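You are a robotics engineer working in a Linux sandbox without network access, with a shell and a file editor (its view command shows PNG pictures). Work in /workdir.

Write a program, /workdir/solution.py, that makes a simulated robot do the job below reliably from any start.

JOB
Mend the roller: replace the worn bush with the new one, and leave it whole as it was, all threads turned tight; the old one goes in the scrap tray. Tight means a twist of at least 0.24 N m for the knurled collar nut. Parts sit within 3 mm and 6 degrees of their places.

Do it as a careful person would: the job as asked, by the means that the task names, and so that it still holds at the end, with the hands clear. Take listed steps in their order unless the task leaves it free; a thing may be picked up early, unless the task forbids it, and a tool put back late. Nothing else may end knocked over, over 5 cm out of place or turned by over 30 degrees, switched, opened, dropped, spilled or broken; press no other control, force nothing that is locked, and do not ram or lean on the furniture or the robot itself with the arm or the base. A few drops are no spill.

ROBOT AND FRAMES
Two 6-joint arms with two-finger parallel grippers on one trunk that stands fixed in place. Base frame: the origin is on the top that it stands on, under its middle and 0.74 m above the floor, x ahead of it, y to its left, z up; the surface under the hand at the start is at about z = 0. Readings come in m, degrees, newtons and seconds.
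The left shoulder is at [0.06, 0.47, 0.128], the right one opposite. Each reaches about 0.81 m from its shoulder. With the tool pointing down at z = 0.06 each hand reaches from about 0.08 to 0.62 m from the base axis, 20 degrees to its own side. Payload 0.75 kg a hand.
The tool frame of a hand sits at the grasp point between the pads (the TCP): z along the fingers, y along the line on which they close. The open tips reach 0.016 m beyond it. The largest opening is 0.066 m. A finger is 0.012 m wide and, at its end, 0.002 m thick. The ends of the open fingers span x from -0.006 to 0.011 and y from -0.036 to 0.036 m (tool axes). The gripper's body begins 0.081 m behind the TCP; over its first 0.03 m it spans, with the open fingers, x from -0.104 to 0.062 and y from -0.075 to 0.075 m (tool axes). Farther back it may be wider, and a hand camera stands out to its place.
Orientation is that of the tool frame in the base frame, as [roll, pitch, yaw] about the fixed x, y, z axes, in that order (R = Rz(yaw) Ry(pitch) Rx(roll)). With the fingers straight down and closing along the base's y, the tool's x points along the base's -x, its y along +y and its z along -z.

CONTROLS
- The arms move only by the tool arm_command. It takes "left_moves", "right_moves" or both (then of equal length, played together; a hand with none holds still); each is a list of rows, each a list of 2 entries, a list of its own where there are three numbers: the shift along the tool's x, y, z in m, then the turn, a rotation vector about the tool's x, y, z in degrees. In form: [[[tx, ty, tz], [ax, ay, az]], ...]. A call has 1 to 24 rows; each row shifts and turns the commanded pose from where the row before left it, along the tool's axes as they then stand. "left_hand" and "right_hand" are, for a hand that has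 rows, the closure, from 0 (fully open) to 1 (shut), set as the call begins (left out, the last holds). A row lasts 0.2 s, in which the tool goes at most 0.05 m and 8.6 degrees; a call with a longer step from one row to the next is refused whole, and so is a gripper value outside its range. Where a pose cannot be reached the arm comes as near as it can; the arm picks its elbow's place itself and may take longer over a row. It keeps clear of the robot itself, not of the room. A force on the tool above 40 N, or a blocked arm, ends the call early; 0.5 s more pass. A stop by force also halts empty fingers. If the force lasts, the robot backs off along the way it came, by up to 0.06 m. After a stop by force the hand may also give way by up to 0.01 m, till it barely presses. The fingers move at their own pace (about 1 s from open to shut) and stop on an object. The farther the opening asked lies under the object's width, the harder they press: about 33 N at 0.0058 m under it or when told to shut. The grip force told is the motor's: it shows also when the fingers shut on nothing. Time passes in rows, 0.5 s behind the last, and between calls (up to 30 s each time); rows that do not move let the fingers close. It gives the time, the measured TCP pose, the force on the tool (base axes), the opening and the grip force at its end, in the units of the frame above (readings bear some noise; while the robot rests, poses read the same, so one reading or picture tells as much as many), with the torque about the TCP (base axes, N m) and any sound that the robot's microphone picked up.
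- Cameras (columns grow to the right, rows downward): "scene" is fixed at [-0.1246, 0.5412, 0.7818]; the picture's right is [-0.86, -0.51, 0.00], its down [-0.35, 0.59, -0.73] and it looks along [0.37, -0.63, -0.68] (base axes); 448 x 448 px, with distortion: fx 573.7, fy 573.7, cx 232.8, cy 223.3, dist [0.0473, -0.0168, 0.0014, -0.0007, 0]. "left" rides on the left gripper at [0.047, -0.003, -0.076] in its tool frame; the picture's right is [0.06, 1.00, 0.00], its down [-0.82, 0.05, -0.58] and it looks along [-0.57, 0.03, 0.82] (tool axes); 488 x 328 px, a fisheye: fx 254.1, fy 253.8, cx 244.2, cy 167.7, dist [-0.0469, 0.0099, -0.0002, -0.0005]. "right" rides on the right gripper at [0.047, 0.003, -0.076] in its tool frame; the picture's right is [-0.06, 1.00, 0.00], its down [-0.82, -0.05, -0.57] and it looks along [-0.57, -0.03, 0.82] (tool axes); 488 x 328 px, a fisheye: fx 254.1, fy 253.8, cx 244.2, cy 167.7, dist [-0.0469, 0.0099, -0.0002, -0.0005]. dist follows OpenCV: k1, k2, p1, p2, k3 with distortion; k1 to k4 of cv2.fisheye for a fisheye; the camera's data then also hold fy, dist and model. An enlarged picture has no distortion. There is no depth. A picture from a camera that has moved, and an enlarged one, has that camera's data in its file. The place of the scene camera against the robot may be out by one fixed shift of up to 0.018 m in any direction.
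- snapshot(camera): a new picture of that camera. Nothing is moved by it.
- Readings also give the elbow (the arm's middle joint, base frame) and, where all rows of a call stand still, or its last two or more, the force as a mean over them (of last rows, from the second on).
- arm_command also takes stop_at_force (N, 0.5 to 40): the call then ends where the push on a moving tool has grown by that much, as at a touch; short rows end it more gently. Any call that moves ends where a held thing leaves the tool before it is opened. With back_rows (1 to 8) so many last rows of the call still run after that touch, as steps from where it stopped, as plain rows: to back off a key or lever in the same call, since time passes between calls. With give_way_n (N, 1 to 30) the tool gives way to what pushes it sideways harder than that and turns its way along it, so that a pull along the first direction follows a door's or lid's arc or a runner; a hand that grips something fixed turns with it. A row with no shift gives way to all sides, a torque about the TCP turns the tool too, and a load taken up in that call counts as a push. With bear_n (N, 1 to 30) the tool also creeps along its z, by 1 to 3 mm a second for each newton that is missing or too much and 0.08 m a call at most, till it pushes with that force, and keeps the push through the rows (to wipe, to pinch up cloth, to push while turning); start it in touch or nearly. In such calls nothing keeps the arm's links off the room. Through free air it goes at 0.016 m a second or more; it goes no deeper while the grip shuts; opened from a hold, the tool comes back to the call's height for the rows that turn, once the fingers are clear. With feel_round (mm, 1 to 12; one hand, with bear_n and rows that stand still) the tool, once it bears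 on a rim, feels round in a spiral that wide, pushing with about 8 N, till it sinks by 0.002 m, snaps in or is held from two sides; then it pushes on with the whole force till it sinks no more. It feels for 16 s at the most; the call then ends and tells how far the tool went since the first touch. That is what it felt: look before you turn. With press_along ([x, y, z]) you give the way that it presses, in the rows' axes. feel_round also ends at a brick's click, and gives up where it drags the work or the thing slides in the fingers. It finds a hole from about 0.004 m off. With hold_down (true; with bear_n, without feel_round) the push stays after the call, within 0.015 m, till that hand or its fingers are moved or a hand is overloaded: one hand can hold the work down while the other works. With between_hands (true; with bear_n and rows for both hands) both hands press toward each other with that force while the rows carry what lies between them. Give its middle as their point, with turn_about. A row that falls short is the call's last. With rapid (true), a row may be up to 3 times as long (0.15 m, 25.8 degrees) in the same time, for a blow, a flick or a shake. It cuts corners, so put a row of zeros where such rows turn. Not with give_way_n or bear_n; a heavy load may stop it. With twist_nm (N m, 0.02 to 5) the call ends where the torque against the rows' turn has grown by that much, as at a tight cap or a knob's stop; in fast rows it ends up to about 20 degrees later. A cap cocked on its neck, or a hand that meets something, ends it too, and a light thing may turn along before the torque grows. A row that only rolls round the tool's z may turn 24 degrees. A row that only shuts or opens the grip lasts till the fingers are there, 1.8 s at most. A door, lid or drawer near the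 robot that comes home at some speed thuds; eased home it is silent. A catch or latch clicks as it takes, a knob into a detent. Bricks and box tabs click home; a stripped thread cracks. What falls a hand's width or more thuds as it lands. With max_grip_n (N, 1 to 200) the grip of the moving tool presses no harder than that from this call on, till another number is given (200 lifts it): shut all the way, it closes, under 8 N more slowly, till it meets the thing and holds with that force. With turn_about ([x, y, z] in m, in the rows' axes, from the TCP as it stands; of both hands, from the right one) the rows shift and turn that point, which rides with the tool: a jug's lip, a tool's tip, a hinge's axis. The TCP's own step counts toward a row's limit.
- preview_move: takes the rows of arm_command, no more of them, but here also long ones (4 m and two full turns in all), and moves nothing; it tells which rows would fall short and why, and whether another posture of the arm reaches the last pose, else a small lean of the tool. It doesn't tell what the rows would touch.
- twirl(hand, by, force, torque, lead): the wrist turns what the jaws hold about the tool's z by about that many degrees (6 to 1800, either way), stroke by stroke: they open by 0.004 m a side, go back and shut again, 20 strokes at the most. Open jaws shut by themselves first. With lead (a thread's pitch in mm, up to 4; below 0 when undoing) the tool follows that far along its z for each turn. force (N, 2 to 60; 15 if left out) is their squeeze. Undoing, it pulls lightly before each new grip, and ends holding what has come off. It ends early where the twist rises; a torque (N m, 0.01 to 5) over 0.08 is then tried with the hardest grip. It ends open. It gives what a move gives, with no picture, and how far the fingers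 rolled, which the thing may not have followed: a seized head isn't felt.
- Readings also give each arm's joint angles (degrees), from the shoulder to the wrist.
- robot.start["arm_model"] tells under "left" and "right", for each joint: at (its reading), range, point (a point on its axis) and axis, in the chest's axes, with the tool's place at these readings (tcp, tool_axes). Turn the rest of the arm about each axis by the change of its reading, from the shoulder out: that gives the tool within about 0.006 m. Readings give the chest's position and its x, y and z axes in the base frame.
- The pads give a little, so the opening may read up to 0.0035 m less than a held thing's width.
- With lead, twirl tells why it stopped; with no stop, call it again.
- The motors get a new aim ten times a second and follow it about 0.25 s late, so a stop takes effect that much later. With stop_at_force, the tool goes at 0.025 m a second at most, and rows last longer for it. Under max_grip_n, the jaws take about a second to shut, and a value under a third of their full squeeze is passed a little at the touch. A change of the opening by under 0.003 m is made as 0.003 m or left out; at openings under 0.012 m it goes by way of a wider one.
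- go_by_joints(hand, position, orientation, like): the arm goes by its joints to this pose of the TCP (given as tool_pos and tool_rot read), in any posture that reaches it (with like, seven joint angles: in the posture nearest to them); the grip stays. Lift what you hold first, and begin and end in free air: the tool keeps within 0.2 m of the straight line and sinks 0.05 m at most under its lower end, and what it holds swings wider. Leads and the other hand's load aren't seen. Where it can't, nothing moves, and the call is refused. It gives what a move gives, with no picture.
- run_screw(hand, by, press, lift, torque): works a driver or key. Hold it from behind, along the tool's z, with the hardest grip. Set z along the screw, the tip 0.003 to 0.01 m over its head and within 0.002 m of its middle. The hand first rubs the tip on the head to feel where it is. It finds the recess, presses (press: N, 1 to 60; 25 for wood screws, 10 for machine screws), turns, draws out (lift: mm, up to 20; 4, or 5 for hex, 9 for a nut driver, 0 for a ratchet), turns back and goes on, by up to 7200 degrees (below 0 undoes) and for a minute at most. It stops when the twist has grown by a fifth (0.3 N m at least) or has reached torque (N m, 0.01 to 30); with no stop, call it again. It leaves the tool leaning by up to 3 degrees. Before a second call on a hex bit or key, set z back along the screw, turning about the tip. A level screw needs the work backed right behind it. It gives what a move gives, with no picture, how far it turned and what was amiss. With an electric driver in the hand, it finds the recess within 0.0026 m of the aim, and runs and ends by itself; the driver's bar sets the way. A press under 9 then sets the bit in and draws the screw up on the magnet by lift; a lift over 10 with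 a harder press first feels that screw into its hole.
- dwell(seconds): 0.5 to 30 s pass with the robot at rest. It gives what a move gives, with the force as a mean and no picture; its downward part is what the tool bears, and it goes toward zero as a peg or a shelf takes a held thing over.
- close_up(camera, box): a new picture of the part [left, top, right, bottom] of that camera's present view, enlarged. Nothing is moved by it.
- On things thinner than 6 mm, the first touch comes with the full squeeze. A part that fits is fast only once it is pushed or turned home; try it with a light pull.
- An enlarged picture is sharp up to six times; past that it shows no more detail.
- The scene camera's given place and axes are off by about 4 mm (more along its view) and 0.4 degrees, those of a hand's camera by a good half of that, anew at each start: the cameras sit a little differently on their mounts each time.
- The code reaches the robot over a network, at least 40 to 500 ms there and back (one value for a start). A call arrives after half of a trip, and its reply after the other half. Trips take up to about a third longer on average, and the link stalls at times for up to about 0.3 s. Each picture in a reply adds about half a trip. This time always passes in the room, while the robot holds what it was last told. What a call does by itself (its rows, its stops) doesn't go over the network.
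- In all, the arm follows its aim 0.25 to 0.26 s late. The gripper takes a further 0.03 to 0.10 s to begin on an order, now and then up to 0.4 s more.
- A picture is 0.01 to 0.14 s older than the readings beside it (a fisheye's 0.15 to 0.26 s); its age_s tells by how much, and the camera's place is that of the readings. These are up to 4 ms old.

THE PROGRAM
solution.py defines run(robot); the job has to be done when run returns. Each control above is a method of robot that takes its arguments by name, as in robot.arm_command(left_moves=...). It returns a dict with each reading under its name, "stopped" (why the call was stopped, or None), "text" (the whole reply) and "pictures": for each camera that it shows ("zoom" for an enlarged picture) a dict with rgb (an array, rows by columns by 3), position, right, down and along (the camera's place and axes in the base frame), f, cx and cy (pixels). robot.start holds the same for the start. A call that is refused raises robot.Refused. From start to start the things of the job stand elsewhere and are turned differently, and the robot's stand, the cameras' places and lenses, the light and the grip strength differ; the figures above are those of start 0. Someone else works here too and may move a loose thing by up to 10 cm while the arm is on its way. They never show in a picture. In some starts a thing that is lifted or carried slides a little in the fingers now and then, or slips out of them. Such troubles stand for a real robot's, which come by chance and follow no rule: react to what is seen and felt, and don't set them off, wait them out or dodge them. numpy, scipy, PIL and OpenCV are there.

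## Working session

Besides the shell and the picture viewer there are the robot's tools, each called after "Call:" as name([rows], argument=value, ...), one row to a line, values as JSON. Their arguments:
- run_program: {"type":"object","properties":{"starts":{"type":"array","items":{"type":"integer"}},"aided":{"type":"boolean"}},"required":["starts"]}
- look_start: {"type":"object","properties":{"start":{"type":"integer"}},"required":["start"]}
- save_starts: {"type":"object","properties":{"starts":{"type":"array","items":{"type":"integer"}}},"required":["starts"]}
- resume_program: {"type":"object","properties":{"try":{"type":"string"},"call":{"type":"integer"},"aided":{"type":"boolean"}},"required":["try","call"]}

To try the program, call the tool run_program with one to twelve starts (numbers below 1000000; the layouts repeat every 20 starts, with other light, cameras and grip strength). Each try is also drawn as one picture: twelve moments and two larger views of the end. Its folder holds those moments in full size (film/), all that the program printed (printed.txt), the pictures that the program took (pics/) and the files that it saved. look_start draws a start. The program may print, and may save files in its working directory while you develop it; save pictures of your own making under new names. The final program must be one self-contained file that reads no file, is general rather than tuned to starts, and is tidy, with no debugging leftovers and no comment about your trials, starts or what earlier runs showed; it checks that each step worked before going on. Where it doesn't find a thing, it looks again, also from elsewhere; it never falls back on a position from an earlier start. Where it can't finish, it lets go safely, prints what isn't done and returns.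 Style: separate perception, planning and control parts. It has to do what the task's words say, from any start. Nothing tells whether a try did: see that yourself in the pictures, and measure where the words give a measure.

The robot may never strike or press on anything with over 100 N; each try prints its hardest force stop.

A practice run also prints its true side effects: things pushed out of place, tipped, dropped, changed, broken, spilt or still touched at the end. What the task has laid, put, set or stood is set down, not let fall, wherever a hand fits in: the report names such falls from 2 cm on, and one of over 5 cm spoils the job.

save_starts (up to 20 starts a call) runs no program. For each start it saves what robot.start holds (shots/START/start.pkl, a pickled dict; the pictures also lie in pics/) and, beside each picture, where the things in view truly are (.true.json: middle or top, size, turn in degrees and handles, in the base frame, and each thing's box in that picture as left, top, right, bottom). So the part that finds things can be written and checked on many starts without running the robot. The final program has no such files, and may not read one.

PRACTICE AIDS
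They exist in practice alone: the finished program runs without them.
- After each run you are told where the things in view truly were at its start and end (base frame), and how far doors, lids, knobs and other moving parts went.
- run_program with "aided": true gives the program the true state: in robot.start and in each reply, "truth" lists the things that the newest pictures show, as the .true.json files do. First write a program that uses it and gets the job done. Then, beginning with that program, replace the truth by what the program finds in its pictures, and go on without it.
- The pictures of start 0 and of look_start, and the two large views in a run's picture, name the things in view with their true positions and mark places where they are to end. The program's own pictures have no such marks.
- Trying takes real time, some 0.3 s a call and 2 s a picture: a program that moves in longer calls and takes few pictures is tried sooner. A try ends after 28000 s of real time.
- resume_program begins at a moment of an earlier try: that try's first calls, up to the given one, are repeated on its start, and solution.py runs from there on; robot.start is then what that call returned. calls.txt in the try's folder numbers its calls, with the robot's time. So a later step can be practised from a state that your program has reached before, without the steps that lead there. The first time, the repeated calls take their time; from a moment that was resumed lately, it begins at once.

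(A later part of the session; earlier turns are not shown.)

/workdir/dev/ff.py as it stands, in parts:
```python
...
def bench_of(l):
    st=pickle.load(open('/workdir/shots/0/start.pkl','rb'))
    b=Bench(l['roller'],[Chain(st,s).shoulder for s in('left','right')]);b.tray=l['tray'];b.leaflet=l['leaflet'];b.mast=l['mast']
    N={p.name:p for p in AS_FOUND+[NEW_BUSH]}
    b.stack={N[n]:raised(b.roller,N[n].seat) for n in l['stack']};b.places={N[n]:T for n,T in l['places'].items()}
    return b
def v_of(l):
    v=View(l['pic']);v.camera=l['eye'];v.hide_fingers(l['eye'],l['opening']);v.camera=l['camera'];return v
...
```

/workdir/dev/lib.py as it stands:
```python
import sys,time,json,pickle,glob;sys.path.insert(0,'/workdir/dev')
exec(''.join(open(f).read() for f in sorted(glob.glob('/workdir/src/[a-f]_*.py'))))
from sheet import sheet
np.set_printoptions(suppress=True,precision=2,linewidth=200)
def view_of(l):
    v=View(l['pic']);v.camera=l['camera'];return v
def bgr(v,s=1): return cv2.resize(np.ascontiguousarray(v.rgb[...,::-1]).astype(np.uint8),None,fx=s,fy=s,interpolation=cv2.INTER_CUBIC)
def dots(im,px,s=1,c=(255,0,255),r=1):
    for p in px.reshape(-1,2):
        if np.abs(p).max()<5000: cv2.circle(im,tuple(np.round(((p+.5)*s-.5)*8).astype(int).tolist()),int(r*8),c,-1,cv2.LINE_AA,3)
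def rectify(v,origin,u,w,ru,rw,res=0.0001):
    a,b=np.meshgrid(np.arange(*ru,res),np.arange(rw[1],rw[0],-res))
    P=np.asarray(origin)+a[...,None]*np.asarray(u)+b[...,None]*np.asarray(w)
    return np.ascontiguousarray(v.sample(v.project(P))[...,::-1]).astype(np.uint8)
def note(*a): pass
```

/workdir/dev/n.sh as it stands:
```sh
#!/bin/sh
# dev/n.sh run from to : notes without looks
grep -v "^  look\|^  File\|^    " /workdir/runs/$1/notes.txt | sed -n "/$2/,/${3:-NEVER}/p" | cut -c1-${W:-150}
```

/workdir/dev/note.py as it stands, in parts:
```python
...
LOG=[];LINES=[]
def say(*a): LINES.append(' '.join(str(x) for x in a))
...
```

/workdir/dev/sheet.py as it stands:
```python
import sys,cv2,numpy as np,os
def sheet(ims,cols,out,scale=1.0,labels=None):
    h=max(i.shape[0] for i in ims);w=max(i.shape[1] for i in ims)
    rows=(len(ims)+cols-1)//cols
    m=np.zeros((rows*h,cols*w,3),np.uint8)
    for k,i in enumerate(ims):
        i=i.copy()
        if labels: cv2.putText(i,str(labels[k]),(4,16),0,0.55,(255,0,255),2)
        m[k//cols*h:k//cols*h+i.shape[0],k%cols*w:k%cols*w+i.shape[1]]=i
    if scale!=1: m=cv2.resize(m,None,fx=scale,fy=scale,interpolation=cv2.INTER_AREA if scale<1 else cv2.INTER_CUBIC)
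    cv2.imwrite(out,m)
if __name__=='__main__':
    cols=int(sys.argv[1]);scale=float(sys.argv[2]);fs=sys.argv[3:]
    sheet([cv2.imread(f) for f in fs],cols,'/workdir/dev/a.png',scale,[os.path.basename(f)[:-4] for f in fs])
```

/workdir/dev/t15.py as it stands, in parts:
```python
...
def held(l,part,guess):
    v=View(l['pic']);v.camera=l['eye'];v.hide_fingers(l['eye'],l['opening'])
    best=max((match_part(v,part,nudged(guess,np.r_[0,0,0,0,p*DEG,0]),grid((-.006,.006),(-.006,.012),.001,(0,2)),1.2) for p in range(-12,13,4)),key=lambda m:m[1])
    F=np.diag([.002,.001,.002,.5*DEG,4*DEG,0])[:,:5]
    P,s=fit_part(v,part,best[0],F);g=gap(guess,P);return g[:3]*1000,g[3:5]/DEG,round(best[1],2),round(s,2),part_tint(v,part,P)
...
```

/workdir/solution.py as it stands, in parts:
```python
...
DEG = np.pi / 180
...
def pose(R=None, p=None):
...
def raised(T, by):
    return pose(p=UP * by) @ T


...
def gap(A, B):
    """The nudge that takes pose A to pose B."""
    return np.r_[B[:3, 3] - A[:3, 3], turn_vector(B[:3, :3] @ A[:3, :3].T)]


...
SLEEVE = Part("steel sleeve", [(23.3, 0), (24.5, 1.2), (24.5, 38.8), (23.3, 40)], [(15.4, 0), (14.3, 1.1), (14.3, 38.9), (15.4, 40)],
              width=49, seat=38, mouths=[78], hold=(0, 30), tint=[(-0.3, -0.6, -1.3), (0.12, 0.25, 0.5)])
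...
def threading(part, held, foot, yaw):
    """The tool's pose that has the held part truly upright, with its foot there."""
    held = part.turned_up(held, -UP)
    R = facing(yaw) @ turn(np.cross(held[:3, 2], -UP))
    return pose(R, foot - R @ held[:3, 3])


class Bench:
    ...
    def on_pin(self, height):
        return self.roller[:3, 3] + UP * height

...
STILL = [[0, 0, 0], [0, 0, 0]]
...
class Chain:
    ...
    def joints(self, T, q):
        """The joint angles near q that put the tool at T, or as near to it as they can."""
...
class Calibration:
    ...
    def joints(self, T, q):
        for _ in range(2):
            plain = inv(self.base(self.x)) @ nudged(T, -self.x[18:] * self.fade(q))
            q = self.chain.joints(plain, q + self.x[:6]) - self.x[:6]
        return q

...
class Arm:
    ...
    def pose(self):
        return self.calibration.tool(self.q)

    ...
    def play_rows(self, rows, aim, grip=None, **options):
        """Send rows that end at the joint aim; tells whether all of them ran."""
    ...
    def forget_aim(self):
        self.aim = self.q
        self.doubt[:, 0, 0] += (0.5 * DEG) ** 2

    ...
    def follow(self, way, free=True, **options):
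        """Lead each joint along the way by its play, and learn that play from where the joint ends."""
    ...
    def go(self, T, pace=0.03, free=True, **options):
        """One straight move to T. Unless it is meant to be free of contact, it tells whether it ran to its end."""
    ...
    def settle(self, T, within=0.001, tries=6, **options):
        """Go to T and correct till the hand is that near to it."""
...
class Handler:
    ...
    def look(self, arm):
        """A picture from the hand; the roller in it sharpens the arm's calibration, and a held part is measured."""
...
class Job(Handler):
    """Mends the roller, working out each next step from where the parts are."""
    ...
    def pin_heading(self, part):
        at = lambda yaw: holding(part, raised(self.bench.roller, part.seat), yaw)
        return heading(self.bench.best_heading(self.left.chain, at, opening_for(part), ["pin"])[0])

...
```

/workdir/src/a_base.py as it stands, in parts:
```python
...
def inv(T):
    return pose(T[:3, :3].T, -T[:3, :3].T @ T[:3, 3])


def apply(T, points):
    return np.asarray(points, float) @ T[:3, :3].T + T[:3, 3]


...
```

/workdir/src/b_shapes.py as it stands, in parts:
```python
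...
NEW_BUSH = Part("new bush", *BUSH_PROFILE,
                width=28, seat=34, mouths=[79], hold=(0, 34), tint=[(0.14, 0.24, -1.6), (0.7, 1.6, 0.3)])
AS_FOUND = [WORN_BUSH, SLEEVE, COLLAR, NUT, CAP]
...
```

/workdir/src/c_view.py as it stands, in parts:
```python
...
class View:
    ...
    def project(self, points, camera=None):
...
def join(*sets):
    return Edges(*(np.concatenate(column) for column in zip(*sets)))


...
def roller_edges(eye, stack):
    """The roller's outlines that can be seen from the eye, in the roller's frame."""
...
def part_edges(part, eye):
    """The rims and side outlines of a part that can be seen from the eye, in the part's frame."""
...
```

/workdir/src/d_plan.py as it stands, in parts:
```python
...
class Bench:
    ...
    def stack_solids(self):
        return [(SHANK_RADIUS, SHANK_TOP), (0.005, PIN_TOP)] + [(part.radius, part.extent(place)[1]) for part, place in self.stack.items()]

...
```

```bash
cd /workdir; cat dev/note.py dev/chaos.py dev/ed.py dev/sum.py; cat runs/027_start9/printed.txt | tail -20; W=200 dev/n.sh 027_start9 slip | tail -60
```

```text
import pickle,traceback,time as _time
np.set_printoptions(suppress=True,precision=1,linewidth=200)
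LOG=[];LINES=[]
def say(*a): LINES.append(' '.join(str(x) for x in a))
def _truth(arm,name):
    t=[x for x in arm.reply.get('truth',[]) if name.split()[-1] in x['name'].split() and (name.split()[-1]!='bush' or x['name']==name) and (name!='thrust collar' or x['name']==name)]
    return [(x['centre'],x['tilt']) for x in t[:1]]
def note(kind,*a):
    if kind=='look':
        job,arm,view,camera,fit=a;cal=arm.calibration;g=gap(camera@inv(cal.eye()),view.camera@inv(cal.eye()))
        say('  look',len(LOG),arm.side,'t',arm.reply['time'],'fix',g[:3]*1000,round(fit.share,2),fit.count,'at',(inv(job.bench.roller)@arm.pose)[:3,3]*1000,round(wrap(heading(arm.pose))/DEG))
        LOG.append(dict(pic=job.robot.last_picture,camera=view.camera,eye=cal.eye(),tool=view.camera@inv(cal.eye()),opening=arm.opening,roller=job.bench.roller,part=arm.part and arm.part.name,held=arm.held,side=arm.side,truth=job.robot.last_truth,places={p.name:T for p,T in job.bench.places.items()},stack=[p.name for p in job.bench.stack],tray=job.bench.tray,leaflet=job.bench.leaflet,mast=job.bench.mast))
    elif kind=='held': arm=a[0];say('  held',arm.part.name,arm.held[:3,3]*1000,arm.held[:2,2]/DEG,round(a[1],2),arm.opening)
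    elif kind in('leaflet','tray','bush'): say(kind,None if a[0] is None else (a[0][:3,3]*1000,round(np.degrees(np.arctan2(a[0][1,0],a[0][0,0])))),round(a[1],2))
    elif kind in('spot','search','height'): say('  '+kind,a[0].name,None if a[1] is None else (a[1][:3,3]*1000,a[1][:3,2]) if a[1][2,2]<.99 else a[1][:3,3]*1000,round(a[2],2))
    elif kind=='guess': say('  guess',a[0].name,a[1]*1000,round(a[2],2))
    elif kind=='examined':
        T=a[1];say('  examined',a[0].name,a[0].middle(T)*1000,'tilt %.0f dir %.0f'%(np.degrees(np.arccos(np.clip(T[2,2],-1,1))),np.degrees(np.arctan2(T[1,2],T[0,2]))),round(a[2],2),'truth',[(x['centre'],x.get('tilt'),x.get('yaw')) for x in LOG[-1]['truth'] or [] if x['name'].endswith(a[0].name)][:1])
    elif kind in('mouth','entered','seat'): g=gap(a[1],a[0].pose);say('  '+kind,g[:3]*1000,g[3:]/DEG,a[0].force)
    elif kind=='roll': arm=a[0];say('  roll',round((arm.q[5]-a[1])/DEG,1),arm.reply[arm.side+'_torque'],arm.force,round(arm.pose[2,3]*1000,1),arm.reply['stopped'])
    elif kind=='slip':
        job,tr=a;part=tr.part;r2=job.robot.snapshot(camera='scene');r=job.robot.snapshot(camera='left')
        f=lambda r:[(x['centre'],x.get('tilt')) for x in r.get('truth',[]) if x['name'].endswith(part.name)][:1]
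        m='SLIP %s near %s truth %s'%(part.name,tr.near*1000,f(r) or f(r2));say(m);print(m)
    elif kind=='push': say('  push depth %.1f lag %.1f moved %.1f F %.1f give %.1f'%(a[0]*1e3,a[1]*1e3,a[2]*1e3,a[3],a[4]*1e3))
    elif kind=='twist': say('  twist',round(a[0].q[5]/DEG,1),a[0].twist,round(a[0].force[2]))
    elif kind=='bare':
        view,spot,part=a;radius=part.radius+.012;sh=grid((-radius,radius),(-radius,radius),0.003);px=view.project(spot+sh[np.linalg.norm(sh,axis=1)<radius])
        say('  bare',spot*1000,'seen %.2f other %.2f'%(view.shows(px).mean(),np.mean(view.shows(px)&~is_wood(view.sample(px,view.tints)))))
    elif kind=='cap': say('  cap',a[0].force,a[0].sounds)
    elif kind=='touch': say('  touch',round(a[0]*1000,1))
    elif kind=='roller': say('roller',round(a[0],2),round(a[1].share,2),a[1].count)
    else: say(kind,*a)
class Spy:
    def __init__(s,robot): s.r=robot;s.start=robot.start;s.Refused=robot.Refused;s.n=0;s.last_truth=None
    def __getattr__(s,name):
        def call(**kw):
            r=getattr(s.r,name)(**kw);s.n+=1
            if name=='snapshot':
                s.last_picture=r['pictures'][kw['camera']];s.last_truth=r.get('truth')
                if kw['camera']=='scene': SCENES.append(s.last_picture)
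            extra=[l for l in r['text'].split('\n') if not l.startswith(('left','right','chest','time','stops so far')) and l.strip()] if name!='snapshot' else []
            if extra: say('  !',s.n,name,extra)
            return r
        return call
SCENES=[]
def _wrap(name):
    f=getattr(Job,name)
    def g(self,*a,**k):
        say(name,*[getattr(x,'name',getattr(x,'side',x*1000 if isinstance(x,np.ndarray) and x.ndim==1 else '')) for x in a],'call',self.robot.n);return f(self,*a,**k)
    setattr(Job,name,g)
for _n in ('set_down','pick_up','take_off','unscrew','put_on','screw_on','scrap','find','recover'):
    if hasattr(Job,_n): _wrap(_n)
_run=run
def run(robot):
    t=_time.process_time()
    try: _run(Spy(robot))
    except BaseException as e:
        say(traceback.format_exc());print('FAILED',repr(e)[:300])
    t0=[(x['name'],x['centre'][:2],x['yaw']) for x in robot.start.get('truth',[]) if 'centre' in x and x['name'] in('roller leaflet','scrap tray')];say('truth',t0)
    pickle.dump((LOG,SCENES),open('log.pkl','wb'));open('notes.txt','w').write('\n'.join(LINES)+'\n')
    print('cpu',round(_time.process_time()-t),'pics',len(LOG))

import zlib
_Spy=Spy
class Spy(_Spy):
    def __init__(s,robot):
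        super().__init__(robot)
        s.rng=np.random.default_rng(zlib.crc32(np.asarray(robot.start['pictures']['scene']['rgb']).tobytes())+CHAOS_SEED)
        names=[p for p in CHAOS_PARTS]
        s.plan={str(n):int(s.rng.integers(0,CHAOS_SPAN[str(n)])) for n in s.rng.choice(names,CHAOS_N,replace=False)}
        print('chaos',s.plan)
    def arm_command(s,**kw):
        call=_Spy.__getattr__(s,'arm_command')
        for arm in JOB[0].arms if JOB else []:
            key=arm.side+'_moves'
            if key in kw and arm.part is not None and arm.part.name in s.plan and arm.part not in JOB[0].bench.stack:
                rows=kw[key];far=np.linalg.norm([r[0][:2] for r in rows],axis=1).sum()
                if far>0.04:
                    s.plan[arm.part.name]-=1
                    if s.plan[arm.part.name]<0:
                        del s.plan[arm.part.name]
                        k=int(s.rng.integers(2,max(len(rows)-3,3)))
                        call(**{**kw,key:rows[:k]})
                        if CHAOS_TILT:
                            up=max(0,0.13-call(**{key:[STILL]})[arm.side+'_tool_pos'][2])
                            call(**{key:[[[0,0,-up/3],[0,0,0]]]*3+[[[0,0,0],[0,-8,0]]]*int(s.rng.integers(7,10))+[STILL]});rows=[]
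                        call(**{key:rows[k:k+2] or [STILL]*2,arm.side+'_hand':max(0,1-(arm.opening+.010)/WIDEST)})
                        r=call(**{key:[STILL]*5,arm.side+'_hand':1.0})
                        r['stopped']='the held thing left the tool (chaos)'
                        return r
        return call(**kw)
JOB=[]
_init=Job.__init__
def _i(self,robot): _init(self,robot);JOB.append(self)
Job.__init__=_i
CHAOS_SPAN={'grease nipple cap':5,'collar nut':5,'thrust collar':5,'steel sleeve':3,'worn bush':4,'new bush':2}
import os;os.chdir('/workdir')
def sub(f,a,b,n=1):
    s=open(f).read(); assert s.count(a)>=1,(f,a); open(f,'w').write(s.replace(a,b,n))
def cut(f,a,b,new):
    s=open(f).read(); i=s.index(a); j=s.index(b,i) if b else len(s); open(f,'w').write(s[:i]+new+s[j:])
A='src/a_base.py';B='src/b_shapes.py';C='src/c_view.py';E='src/e_arm.py';D='src/d_plan.py';F='src/f_job.py';N='dev/note.py'
import sys,re,glob,os
for d in sorted(glob.glob('/workdir/runs/%s_start*'%sys.argv[1]),key=lambda d:int(d.split('start')[-1])):
    if not os.path.exists(d+'/notes.txt'): continue
    L=open(d+'/notes.txt').read().split('\n')
    tw=[float(l.split()[2]) for l in L if l.startswith('  twist')]
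    F=[float(l.split()[8]) for l in L if l.startswith('  push')]
    sc=[float(l.split()[-1]) for l in L if l.startswith(('  spot','  height'))]
    se=[(l.split()[1],l.split()[-1]) for l in L if l.startswith('  search')]
    ent=sum(l.startswith('  entered') for l in L)
    bare=[l.split()[-1] for l in L if l.startswith('  bare') and float(l.split()[-1])>0.03]
    lf=[l for l in L if l.startswith('leaflet')];tr=[l for l in L if l.startswith('truth')]
    cap=[l.split(']')[1].strip() for l in L if l.startswith('  cap')]
    print(os.path.basename(d),'tw',tw[-4:],'Fmax',max(F or [0]),'minscore',sorted(sc)[:2],'entered',ent,cap,'bare',bare,'search',se[:8])
    if len(sys.argv)>2 and lf: print('    ',lf[0][8:],re.findall(r"'roller leaflet', (.*?)\)",tr[0])[:1])
    for l in L:
        if l.startswith('  !') and not re.search(r"heard: (pop|snap)'\]|torque grew",l): print('     ',l[:130])
chaos {'steel sleeve': 2}
Trouble: the steel sleeve slipped from the left hand.
SLIP steel sleeve near [-36.3 212.2 170.8] truth [([-0.15, -0.049, 0.025], 90)]
Trouble: a pose is out of the left arm's range.
Trouble: a pose is out of the left arm's range.
Trouble: a pose is out of the left arm's range.
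Trouble: a pose is out of the left arm's range.
Stopped: a pose is out of the left arm's range.
Not done: fitting the steel sleeve, fitting the thrust collar, fitting the collar nut, fitting the grease nipple cap.
cpu 117 pics 71
TROUBLE the steel sleeve slipped from the left hand
recover  call 275
SLIP steel sleeve near [-36.3 212.2 170.8] truth [([-0.15, -0.049, 0.025], 90)]
find steel sleeve call 283
  guess steel sleeve [540. -25.  20.] 0.39
  examined steel sleeve [567.  -53.   26.9] tilt 65 dir -1 0.13 truth [([-0.151, -0.052, 0.025], 90, 79.0)]
  guess steel sleeve [-70. 550.  20.] 0.98
TROUBLE a pose is out of the left arm's range
recover  call 298
find steel sleeve call 305
  guess steel sleeve [535. -30.  20.] 0.45
  examined steel sleeve [566.  -65.   27.9] tilt 64 dir -1 0.14 truth [([-0.151, -0.052, 0.025], 90, 79.0)]
  guess steel sleeve [-75. 545.  20.] 0.98
TROUBLE a pose is out of the left arm's range
recover  call 321
find steel sleeve call 328
  guess steel sleeve [535. -30.  20.] 0.35
  examined steel sleeve [566.  -62.   27.2] tilt 64 dir 0 0.15 truth [([-0.151, -0.052, 0.025], 90, 79.0)]
  guess steel sleeve [-70. 550.  20.] 0.98
TROUBLE a pose is out of the left arm's range
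recover  call 345
find steel sleeve call 352
  guess steel sleeve [535. -30.  20.] 0.42
  examined steel sleeve [566.  -59.   27.2] tilt 64 dir 0 0.16 truth [([-0.151, -0.052, 0.025], 90, 79.0)]
  guess steel sleeve [-70. 550.  20.] 0.98
TROUBLE a pose is out of the left arm's range
truth [('roller leaflet', [0.421, 0.244], -86.0), ('scrap tray', [0.21, -0.2], -93.0)]
```

```bash
cd /workdir; grep -n "" runs/027_start9/notes.txt | sed -n '/SLIP/,/find steel sleeve call 305/p' | cut -c1-200; cat dev/ff.py | head -50
```

```text
142:SLIP steel sleeve near [-36.3 212.2 170.8] truth [([-0.15, -0.049, 0.025], 90)]
143:find steel sleeve call 283
144:  look 55 left t 535.1 fix [ 0.2 -0.2  0.1] 0.83 152 at [-234.7   60.9  167.9] 0
145:  guess steel sleeve [540. -25.  20.] 0.39
146:  look 56 right t 558.1 fix [0.7 2.7 0. ] 0.74 103 at [ 272.6 -255.2  119.7] 143
147:  look 57 right t 563.8 fix [0. 0. 0.] 0.24 5 at [ 261.  -248.7  116.7] 43
148:  examined steel sleeve [567.  -53.   26.9] tilt 65 dir -1 0.13 truth [([-0.151, -0.052, 0.025], 90, 79.0)]
149:  look 58 left t 592.3 fix [-0.  -0.4  0.3] 0.92 65 at [-236.2   60.6  169.3] 114
150:  guess steel sleeve [-70. 550.  20.] 0.98
151:TROUBLE a pose is out of the left arm's range
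152:recover  call 298
153:find steel sleeve call 305
from lib import *
def bench_of(l):
    st=pickle.load(open('/workdir/shots/0/start.pkl','rb'))
    b=Bench(l['roller'],[Chain(st,s).shoulder for s in('left','right')]);b.tray=l['tray'];b.leaflet=l['leaflet'];b.mast=l['mast']
    N={p.name:p for p in AS_FOUND+[NEW_BUSH]}
    b.stack={N[n]:raised(b.roller,N[n].seat) for n in l['stack']};b.places={N[n]:T for n,T in l['places'].items()}
    return b
def v_of(l):
    v=View(l['pic']);v.camera=l['eye'];v.hide_fingers(l['eye'],l['opening']);v.camera=l['camera'];return v
def desc(part,T,s): return '%s tilt %.0f dir %.0f score %.2f'%(part.middle(T)*1000,np.degrees(np.arccos(np.clip(T[2,2],-1,1))),np.degrees(np.arctan2(T[1,2],T[0,2])),s)
def draw(v,part,T,s=1.5):
    im=bgr(v,s);dots(im,v.project(apply(T,part_edges(part,(inv(T)@v.camera)[:3,3]).points)),s,(0,255,0),.6);return im
if __name__=='__main__':
    ims=[]
    LOG,_=pickle.load(open('/workdir/runs/025_start5/log.pkl','rb'));b=bench_of(LOG[41])
    t=time.time();G=search_fallen(v_of(LOG[41]),WORN_BUSH,b);print(time.time()-t)
    for g in sorted(G,key=lambda g:-g[1])[:4]: print(desc(WORN_BUSH,*g))
    V=[v_of(LOG[i]) for i in (41,43)]
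    t=time.time();T,s=fit_fallen(V,WORN_BUSH,np.array([.31,.085,.03]),b);print(time.time()-t,desc(WORN_BUSH,T,s))
    ims+=[draw(v,WORN_BUSH,T) for v in V]
    LOG,_=pickle.load(open('/workdir/runs/025_start4/log.pkl','rb'))
    L=open('/workdir/runs/025_start4/notes.txt').read().split('SLIP steel')[1].split('\n');i=[int(l.split()[1]) for l in L if l.startswith('  look')][1]
    b=bench_of(LOG[i]);G=search_fallen(v_of(LOG[i]),SLEEVE,b)
    for g in sorted(G,key=lambda g:-g[1])[:4]: print(desc(SLEEVE,*g))
    V=[v_of(LOG[k]) for k in (i-1,i)]
    T,s=fit_fallen(V,SLEEVE,np.array([.07,.19,.03]),b);print(desc(SLEEVE,T,s))
    ims+=[draw(v,SLEEVE,T) for v in V]
    cv2.imwrite('a.png',np.vstack([np.hstack(ims[:2]),np.hstack(ims[2:])]))
```

```bash
cd /workdir; cat runs/027_start5/printed.txt; W=170 dev/n.sh 027_start5 "TROUBLE" | head -150
```

```text
chaos {'new bush': 0}
Trouble: the new bush slipped from the left hand.
SLIP new bush near [192.4  93.3 179.9] truth [([0.109, 0.108, 0.022], 0)]
Trouble: the steel sleeve does not go on the pin.
The roller is mended and the worn bush is in the scrap tray.
cpu 76 pics 104
TROUBLE the new bush slipped from the left hand
recover  call 267
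SLIP new bush near [192.4  93.3 179.9] truth [([0.109, 0.108, 0.022], 0)]
find new bush call 275
  height new bush [295.6 150.2  50. ] 0.19
  guess new bush [120. 100.  22.] 0.48
  examined new bush [114. 107.  19.] tilt 0 dir 0 0.73 truth [([0.109, 0.108, 0.022], 0, 103.0)]
pick_up left new bush call 287
  spot new bush [114.8 106.4  -2.1] 0.74
put_on new bush call 294
  held new bush [-0.4 -0.2 31.4] [0.4 0.1] 0.78 0.0274
  held new bush [-0.3 -0.2 31.2] [0.3 0. ] 0.81 0.0274
  entered [ 0.8 -0.1 -0.4] [ 0.2 -0.1 -0.3] [ 1.1 -2.4 -0.8]
  push depth 3.2 lag 3.4 moved 6.3 F 3.0 give 6.3
  push depth 6.3 lag 6.3 moved 0.3 F 12.6 give 6.3
  seat [ 0.6 -0.3 -0. ] [-0.1 -0.1 -0.1] [-2.5  4.3 12.9]
  height new bush [295.6 150.2  35.5] 0.7
pick_up left steel sleeve call 312
  spot steel sleeve [150.6 290.8   0. ] 0.8
put_on steel sleeve call 319
  held steel sleeve [-0.4 -0.3 29.7] [-0.1  0.1] 0.74 0.0475
  held steel sleeve [-0.5 -0.3 29.7] [-0.1  0.1] 0.77 0.0475
  entered [-0.8  0.4  7.3] [-0.4 -0.3  0. ] [-1.2  1.8 13.3]
  held steel sleeve [-0.7 -0.3 29.8] [0.3 0.1] 0.76 0.0475
  entered [-0.9 -1.   5.4] [-0.6 -0.3  0.1] [ 0.  -1.1  5. ]
  held steel sleeve [-2.8 -0.3 29. ] [7.1 0.1] 0.75 0.0475
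  entered [-0.6 -2.4  7.1] [-0.8 -0.1  0. ] [-1.4  0.9 12.2]
  held steel sleeve [-3.6 -0.2 28.4] [ 9.8 -0.3] 0.74 0.0475
  entered [ 0.9 -1.   7.6] [-0.4 -0.1  0.1] [ 0.6  1.5 11.5]
  held steel sleeve [-3.7 -0.1 28.3] [ 9.9 -0.5] 0.77 0.0475
  entered [-1.8 -1.7  6.8] [-0.7 -0.  -0.1] [-1.1  0.4 10.4]
  held steel sleeve [-4.7 -0.  27.8] [12.9 -0.4] 0.79 0.0475
  entered [ 0.6 -1.4  7.4] [-0.6 -0.1  0.1] [ 0.5  1.6 10.8]
  held steel sleeve [-4.8 -0.1 27.5] [13.2 -0.3] 0.82 0.0475
  entered [-0.4 -1.3  6.9] [-0.4  0.1 -0. ] [-0.7  2.1  8.3]
  held steel sleeve [-5.2 -0.1 27.3] [14.5 -0.3] 0.84 0.0475
  entered [-1.4 -0.9  5.9] [-0.6 -0.   0. ] [-0.9  0.3  8.2]
TROUBLE the steel sleeve does not go on the pin
recover  call 381
put_on steel sleeve call 385
  held steel sleeve [-6.6 -0.2 26.1] [20. -0.] 0.8 0.0475
  held steel sleeve [-6.6 -0.1 26. ] [20.1 -0.1] 0.86 0.0475
  entered [-0.8 -1.   6.2] [-0.6  0.1  0.3] [-1.8  2.8  7.5]
  held steel sleeve [-7.6 -0.2 25.2] [23.7 -0. ] 0.87 0.0475
  entered [ 0.2 -2.5  7. ] [-0.9  0.2  0.4] [1.5 0.8 8. ]
  held steel sleeve [-7.6 -0.2 25. ] [24.1 -0.2] 0.88 0.0475
  entered [ 0.8 -1.5  7.4] [-0.7  0.2  0.4] [-2.3  3.5  8.5]
  held steel sleeve [-7.8 -0.  24.9] [24.4 -0.5] 0.87 0.0475
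  entered [ 0.1 -1.   1.4] [-0.2  0.1 -0.1] [ 0.4 -0.9 -3.5]
  push depth 3.1 lag 3.1 moved 6.2 F 5.8 give 6.3
  push depth 6.3 lag 6.1 moved 0.1 F 9.6 give 6.3
  seat [ 0.6 -0.4 -0.2] [-0.4  0.1  0.3] [0.1 4.1 6.1]
  height steel sleeve [295.6 150.2  38. ] 0.68
pick_up left thrust collar call 424
  spot thrust collar [ 70.  257.9  -0.2] 0.92
put_on thrust collar call 436
  held thrust collar [ 2.6 -0.3 16.8] [-0.7  0.1] 0.76 0.041
  held thrust collar [ 2.5 -0.2 16.8] [-0.4  0.2] 0.78 0.041
  entered [ 0.8  0.3 -0.5] [0.2 0.2 0. ] [-0.4 -1.5 -0.7]
  held thrust collar [ 2.6 -0.3 16.8] [-0.5  0.3] 0.74 0.041
  entered [-0.1  0.1 -0.2] [-0.1  0.1  0.1] [ 0.3 -0.7 -0.6]
  push depth 3.2 lag 3.0 moved 5.4 F 11.3 give 6.4
  seat [ 0.7 -0.1 -0.2] [ 0.  -0.1  0.2] [ 0.7 -0.9 10.7]
  height thrust collar [295.6 150.2  80.5] 0.64
pick_up left collar nut call 461
  spot collar nut [ 88.9 137.3  -1. ] 0.75
put_on collar nut call 469
  held collar nut [ 0.1 -0.2 20. ] [ 0.2 -0. ] 0.62 0.0342
  held collar nut [-0.7 -0.2 20.8] [1.1 0. ] 0.67 0.0342
  entered [-0.5  0.1  0.3] [-0.1  0.   0.2] [-0.3  0.6 -0.3]
  held collar nut [-0.7 -0.2 20.9] [1.2 0.1] 0.72 0.0342
  entered [ 0.6  0.3 -0.4] [-0.  -0.2 -0.1] [-1.2  2.5 -2.1]
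  push depth 3.2 lag 2.7 moved 0.1 F 8.9 give 6.3
  seat [ 0.6  0.2 -0.4] [ 0.  -0.3 -0. ] [0.6 1.5 6.8]
  height collar nut [295.6 150.2  98.5] 0.77
screw_on call 497
  height collar nut [295.6 150.2  98.5] 0.69
  twist -139.0 0.02 2
  height collar nut [295.6 150.2  97.5] 0.72
  twist -138.5 0.07 0
  height collar nut [295.6 150.2  96.5] 0.73
  twist -138.4 0.04 4
  height collar nut [295.6 150.2  96. ] 0.73
  twist -138.3 0.08 0
  height collar nut [295.6 150.2  95. ] 0.69
  twist -138.5 0.01 1
  height collar nut [295.6 150.2  94.5] 0.67
  twist -138.9 0.02 0
  height collar nut [295.6 150.2  93.5] 0.65
  twist -138.8 0.06 0
  height collar nut [295.6 150.2  92. ] 0.63
  twist -138.6 0.02 4
  height collar nut [295.6 150.2  91.5] 0.65
  twist -138.5 0.07 0
  height collar nut [295.6 150.2  90.5] 0.63
  ! 587 arm_command ['stopped in row 8 (left hand): the torque grew by the amount asked; the commanded pose is now the measured one']
  twist -61.1 0.12 0
  twist -63.1 0.16 -1
  twist -65.7 0.2 0
  twist -67.9 0.21 0
  twist -70.6 0.24 5
  twist -72.6 0.32 0
  twist -75.0 0.37 0
  twist -77.2 0.42 -1
  twist -79.7 0.49 0
  height collar nut [295.6 150.2  90.5] 0.64
pick_up left grease nipple cap call 600
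  spot grease nipple cap [139.1 209.4  -0.1] 0.9
put_on grease nipple cap call 610
  held grease nipple cap [ 2.9 -0.2 18.5] [0.1 0. ] 0.57 0.0171
  held grease nipple cap [ 2.8 -0.2 18.9] [-0.  0.] 0.58 0.0171
  entered [ 0.5 -0.2 -0.5] [ 0.1 -0.  -0. ] [ 0.8 -1.9  0.7]
  ! 623 arm_command ['heard: snap']
  push depth 3.2 lag 3.0 moved 2.2 F 10.3 give 6.4
  seat [ 0.3 -0.2 -0.2] [-0.1 -0.  -0.1] [-0.4  0.4 11. ]
  cap [-0.4  0.4 11. ] snap
  height grease nipple cap [295.6 150.2 106. ] 0.86
truth [('scrap tray', [0.31, -0.2], -93.0), ('roller leaflet', [0.526, 0.053], -90.0)]
```

```bash
cd /workdir; sed -n '/put_on new bush/,/pick_up left thrust/p' runs/027_start5/notes.txt | cut -c1-170 | head -40; cat dev/lib.py
```

```text
put_on new bush call 261
  ! 266 arm_command ['heard: thud, thud']
TROUBLE the new bush slipped from the left hand
recover  call 267
SLIP new bush near [192.4  93.3 179.9] truth [([0.109, 0.108, 0.022], 0)]
find new bush call 275
  look 53 left t 596.2 fix [ 0.2 -0.  -0.1] 0.84 144 at [  0.6  -0.  160.7] 0
  height new bush [295.6 150.2  50. ] 0.19
  look 54 left t 599.9 fix [-0.6  0.3  0.1] 0.83 135 at [-103.6  -55.7  167.8] 0
  look 55 left t 618.4 fix [-0.1  0.4  0. ] 0.98 85 at [-104.8  -55.3  169.5] 154
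  guess new bush [120. 100.  22.] 0.48
  look 56 left t 636.4 fix [-0.1  0.6 -0.4] 0.81 120 at [-176.6  -49.2  120.4] 20
  look 57 left t 642.7 fix [-0.4 -0.3  0.2] 0.9 44 at [-176.4  -49.1  123.8] -81
  examined new bush [114. 107.  19.] tilt 0 dir 0 0.73 truth [([0.109, 0.108, 0.022], 0, 103.0)]
pick_up left new bush call 287
  look 58 left t 660.3 fix [-0.1 -0.  -0. ] 0.98 40 at [-181.8  -42.1   85.5] -45
  spot new bush [114.8 106.4  -2.1] 0.74
put_on new bush call 294
  held new bush [-0.4 -0.2 31.4] [0.4 0.1] 0.78 0.0274
  look 59 left t 680.5 fix [ 0.3 -0.   0.2] 0.95 113 at [  1.1   0.2 168.4] 0
  held new bush [-0.3 -0.2 31.2] [0.3 0. ] 0.81 0.0274
  look 60 left t 688.4 fix [ 0.  -0.  -0.1] 0.98 87 at [ -1.8  -0.4 115.4] 0
  entered [ 0.8 -0.1 -0.4] [ 0.2 -0.1 -0.3] [ 1.1 -2.4 -0.8]
  push depth 3.2 lag 3.4 moved 6.3 F 3.0 give 6.3
  push depth 6.3 lag 6.3 moved 0.3 F 12.6 give 6.3
  seat [ 0.6 -0.3 -0. ] [-0.1 -0.1 -0.1] [-2.5  4.3 12.9]
  look 61 left t 710.5 fix [ 0.3 -0.1  0.2] 0.85 143 at [  0.8   0.9 150.5] 0
  height new bush [295.6 150.2  35.5] 0.7
pick_up left steel sleeve call 312
  look 62 left t 715.2 fix [-0.2  0.2 -0.5] 0.9 103 at [-144.3  141.7   87.4] 0
  spot steel sleeve [150.6 290.8   0. ] 0.8
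put_on steel sleeve call 319
  held steel sleeve [-0.4 -0.3 29.7] [-0.1  0.1] 0.74 0.0475
  look 63 left t 735.5 fix [0.  0.2 0.2] 0.91 114 at [  1.4  -1.9 164.3] 45
  held steel sleeve [-0.5 -0.3 29.7] [-0.1  0.1] 0.77 0.0475
  look 64 left t 741.4 fix [ 0.2  0.1 -0.1] 0.87 115 at [ -1.   -0.2 112.8] 45
  entered [-0.8  0.4  7.3] [-0.4 -0.3  0. ] [-1.2  1.8 13.3]
  held steel sleeve [-0.7 -0.3 29.8] [0.3 0.1] 0.76 0.0475
  look 65 left t 750.9 fix [0.2 0.2 0.3] 0.89 119 at [ -2.5   1.4 111.7] 45
  entered [-0.9 -1.   5.4] [-0.6 -0.3  0.1] [ 0.  -1.1  5. ]
import sys,time,json,pickle,glob;sys.path.insert(0,'/workdir/dev')
exec(''.join(open(f).read() for f in sorted(glob.glob('/workdir/src/[a-f]_*.py'))))
from sheet import sheet
np.set_printoptions(suppress=True,precision=2,linewidth=200)
def view_of(l):
    v=View(l['pic']);v.camera=l['camera'];return v
def bgr(v,s=1): return cv2.resize(np.ascontiguousarray(v.rgb[...,::-1]).astype(np.uint8),None,fx=s,fy=s,interpolation=cv2.INTER_CUBIC)
def dots(im,px,s=1,c=(255,0,255),r=1):
    for p in px.reshape(-1,2):
        if np.abs(p).max()<5000: cv2.circle(im,tuple(np.round(((p+.5)*s-.5)*8).astype(int).tolist()),int(r*8),c,-1,cv2.LINE_AA,3)
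def rectify(v,origin,u,w,ru,rw,res=0.0001):
    a,b=np.meshgrid(np.arange(*ru,res),np.arange(rw[1],rw[0],-res))
    P=np.asarray(origin)+a[...,None]*np.asarray(u)+b[...,None]*np.asarray(w)
    return np.ascontiguousarray(v.sample(v.project(P))[...,::-1]).astype(np.uint8)
def note(*a): pass
```

```bash
cd /workdir/dev; cat > g1.py <<'E'
from ff import *
run=sys.argv[1];LOG,_=pickle.load(open('/workdir/runs/%s/log.pkl'%run,'rb'))
N={p.name:p for p in AS_FOUND+[NEW_BUSH]}
ims=[]
for k in map(int,sys.argv[2:]):
    l=LOG[k];v=v_of(l);s=2;im=bgr(v,s)
    b=bench_of(l)
    e=roller_edges((inv(b.roller)@v.camera)[:3,3],b.stack_solids());dots(im,v.project(apply(b.roller,e.points)),s,(255,0,255),.6)
    if l['part']:
        p=N[l['part']];T=l['tool']@l['held'];dots(im,v.project(apply(T,part_edges(p,(inv(T)@v.camera)[:3,3]).points)),s,(0,255,0),.6)
    for p,T in list(b.stack.items())[-1:]:
        dots(im,v.project(apply(T,part_edges(p,(inv(T)@v.camera)[:3,3]).points)),s,(255,255,0),.6)
    cv2.putText(im,str(k),(10,30),0,1,(255,255,255),2)
    ims.append(im)
while len(ims)%2: ims.append(ims[0]*0)
cv2.imwrite('a.png',np.vstack([np.hstack(ims[i:i+2]) for i in range(0,len(ims),2)]))
E
python3 g1.py 027_start5 61 63 64 65
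```

```text
(no output)
```

View /workdir/dev/a.png

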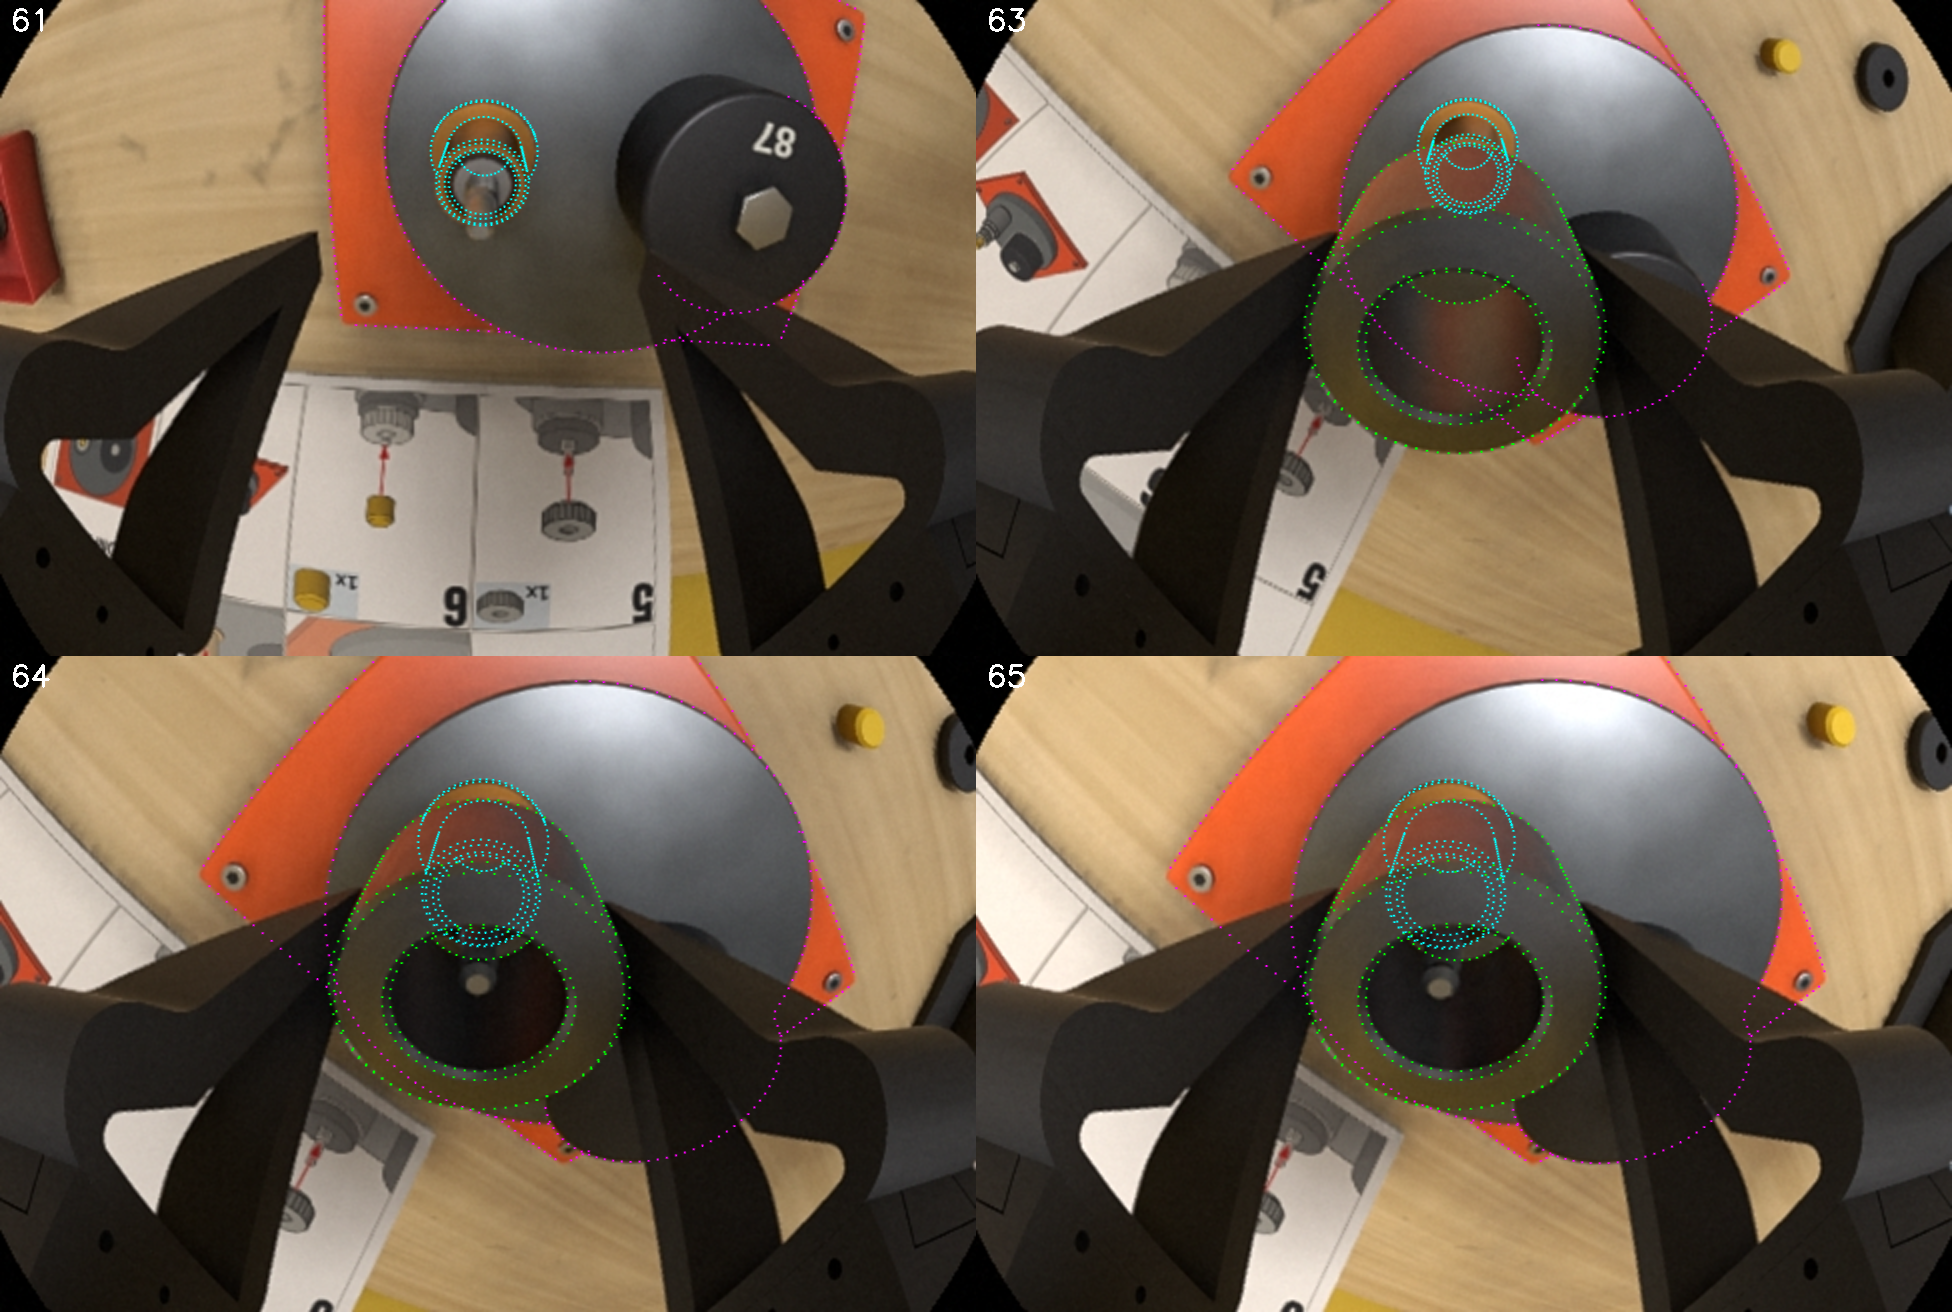

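```bash
cd /workdir; cat > dev/ent.py <<'E'
import glob,re,collections,sys
tot=collections.Counter();bad=collections.defaultdict(list)
for f in sorted(glob.glob('/workdir/runs/*/notes.txt')):
    if int(f.split('/')[-2][:3])<int(sys.argv[1]): continue
    part=None;seq=[]
    def flush():
        if seq:
            tot[part]+=1
            if any(z>3.5 for x,y,z in seq): bad[part].append((f.split('/')[-2],[(x,y,z) for x,y,z in seq][:5]))
    for l in open(f):
        if l.startswith('put_on'): flush();seq=[];part=' '.join(l.split()[1:-2])
        m=re.match(r'  entered \[(.*?)\]',l)
        if m: seq.append(tuple(map(float,m.group(1).split())))
    flush()
for p in tot:
    print(p,tot[p],len(bad[p]))
    for b in bad[p]: print('   ',b)
E
python3 dev/ent.py 15
```

```text
new bush 37 1
    ('021_start0', [(-0.3, -2.2, 6.8), (0.5, -0.2, 1.5)])
steel sleeve 35 14
    ('017_start5', [(2.2, -1.9, 7.0), (0.2, 0.0, 7.7), (1.1, -1.2, 1.0)])
    ('020_start2', [(0.0, -3.3, 7.5), (-2.2, -2.4, 5.3), (-0.0, -2.1, 7.9), (-0.0, -0.7, 0.2)])
    ('020_start7', [(0.3, -1.3, 7.9), (0.6, -0.5, 0.1)])
    ('020_start9', [(-0.4, -2.0, 7.8), (-2.3, -2.7, 4.7), (-2.4, -2.6, 5.9), (-0.4, 0.1, 0.1)])
    ('021_start0', [(0.9, -0.1, 7.5), (0.2, 0.9, 0.4)])
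    ('024_start11', [(-0.0, -1.3, 7.0), (-0.2, -1.4, 7.1), (-0.1, -0.3, 7.6), (0.3, -0.1, 7.7), (-0.3, -1.5, 4.0)])
    ('024_start16', [(0.1, -1.6, 6.9), (0.0, 0.7, 0.4)])
    ('025_start2', [(0.3, -2.2, 6.5), (0.2, -1.9, 7.0), (0.8, -3.7, 7.2), (0.4, 0.5, 1.6)])
    ('025_start6', [(-1.3, -2.5, 5.8), (-0.2, 0.2, 6.9), (0.8, -0.4, 6.6), (0.4, -1.7, 6.9), (0.0, -0.9, 6.6)])
    ('026_start10', [(-1.9, -2.1, 4.4), (-0.9, -0.1, 7.3), (-1.0, -1.9, 6.3), (0.1, -0.2, 0.2)])
    ('026_start3', [(0.6, -1.6, 7.6), (0.1, -1.0, 7.2), (-1.0, -1.4, 7.1), (0.2, -0.8, 7.4), (0.3, -1.0, 1.2)])
    ('027_start12', [(1.2, -2.3, 7.2), (-0.1, -0.9, 1.9)])
    ('027_start5', [(-0.8, 0.4, 7.3), (-0.9, -1.0, 5.4), (-0.6, -2.4, 7.1), (0.9, -1.0, 7.6), (-1.8, -1.7, 6.8)])
    ('027_start5', [(-0.8, -1.0, 6.2), (0.2, -2.5, 7.0), (0.8, -1.5, 7.4), (0.1, -1.0, 1.4)])
thrust collar 33 0
grease nipple cap 30 1
    ('025_start6', [(1.0, -1.9, 7.2), (-0.1, -0.1, -0.6)])
collar nut 29 1
    ('021_start18', [(0.2, -1.3, 3.9), (0.6, -1.7, 2.3), (1.2, 0.3, 1.2)])
```

```bash
cd /workdir; cat > dev/exp_enter.py <<'E'

def _stir(self,T,radius,turns=2,n=10):
    angles=np.arange(1,turns*n+1)*2*np.pi/n
    way=[self.q]
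    for a in angles:
        way.append(self.calibration.joints(pose(p=radius*min(a/(2*np.pi),1)*np.array([np.cos(a),np.sin(a),0]))@T,way[-1]))
    way.append(self.calibration.joints(T,way[-1]))
    self.follow(way,free=False)
_deliver=Job.deliver
class Done(BaseException): pass
def deliver(self,arm):
    if arm.part is not SLEEVE: return _deliver(self,arm)
    part=SLEEVE;yaw=self.pin_heading(part);mouth=part.mouths[0]
    at=lambda h: threading(part,arm.held,self.bench.on_pin(h),yaw)
    rng=np.random.default_rng(1)
    offs=[(0,0),(1.2,0),(0,1.2),(-1.2,0),(0,-1.2),(0,0)]
    for o in offs:
      for how in EXP:
        aside=pose(p=np.array([*o,0])/1000)
        arm.go(aside@at(mouth+0.012),pace=0.006,free=False)
        arm.settle(aside@at(mouth+0.014),0.0015)
        arm.go(aside@at(mouth+0.006),pace=0.006,free=False)
        self.look(arm)
        arm.settle(aside@at(mouth+0.003),0.0007)
        g0=gap(at(mouth),arm.pose)[:3]*1000;txt=''
        if how=='plain': arm.go(aside@at(mouth-0.007),pace=0.002,free=False)
        elif how=='stir':
            arm.go(aside@at(mouth-0.003),pace=0.002,free=False);txt=str(gap(at(mouth),arm.pose)[:3]*1000)
            if arm.pose[2,3]>at(mouth-0.002)[2,3]: _stir(arm,aside@at(mouth-0.004),0.002);txt+=str(gap(at(mouth),arm.pose)[:3]*1000)
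            arm.go(aside@at(mouth-0.007),pace=0.002,free=False)
        elif how=='feel':
            arm.play_rows([STILL]*3,arm.aim,bear_n=5,feel_round=3);arm.forget_aim()
            txt=str([l for l in arm.reply['text'].split('\n') if not l.startswith(('left','right','chest','time','stops so far')) and l.strip()])[:300]
        g=gap(at(mouth),arm.pose)[:3]*1000
        say('EXP',how,o,'before',g0,'after',g,'IN' if g[2]<-3.5 else 'fail',arm.force,'swing',round(arm.held[0,2]/DEG,1),txt)
        if how=='feel': arm.go(raised(arm.pose,0.01),pace=0.005,free=False)
    raise Done()
Job.deliver=deliver
E
cat src/[a-f]_*.py dev/note.py dev/exp_enter.py > solution.py; echo "EXP=['plain','stir']" >> solution.py; python3 -c "import solution"
```

```text
(no output)
```

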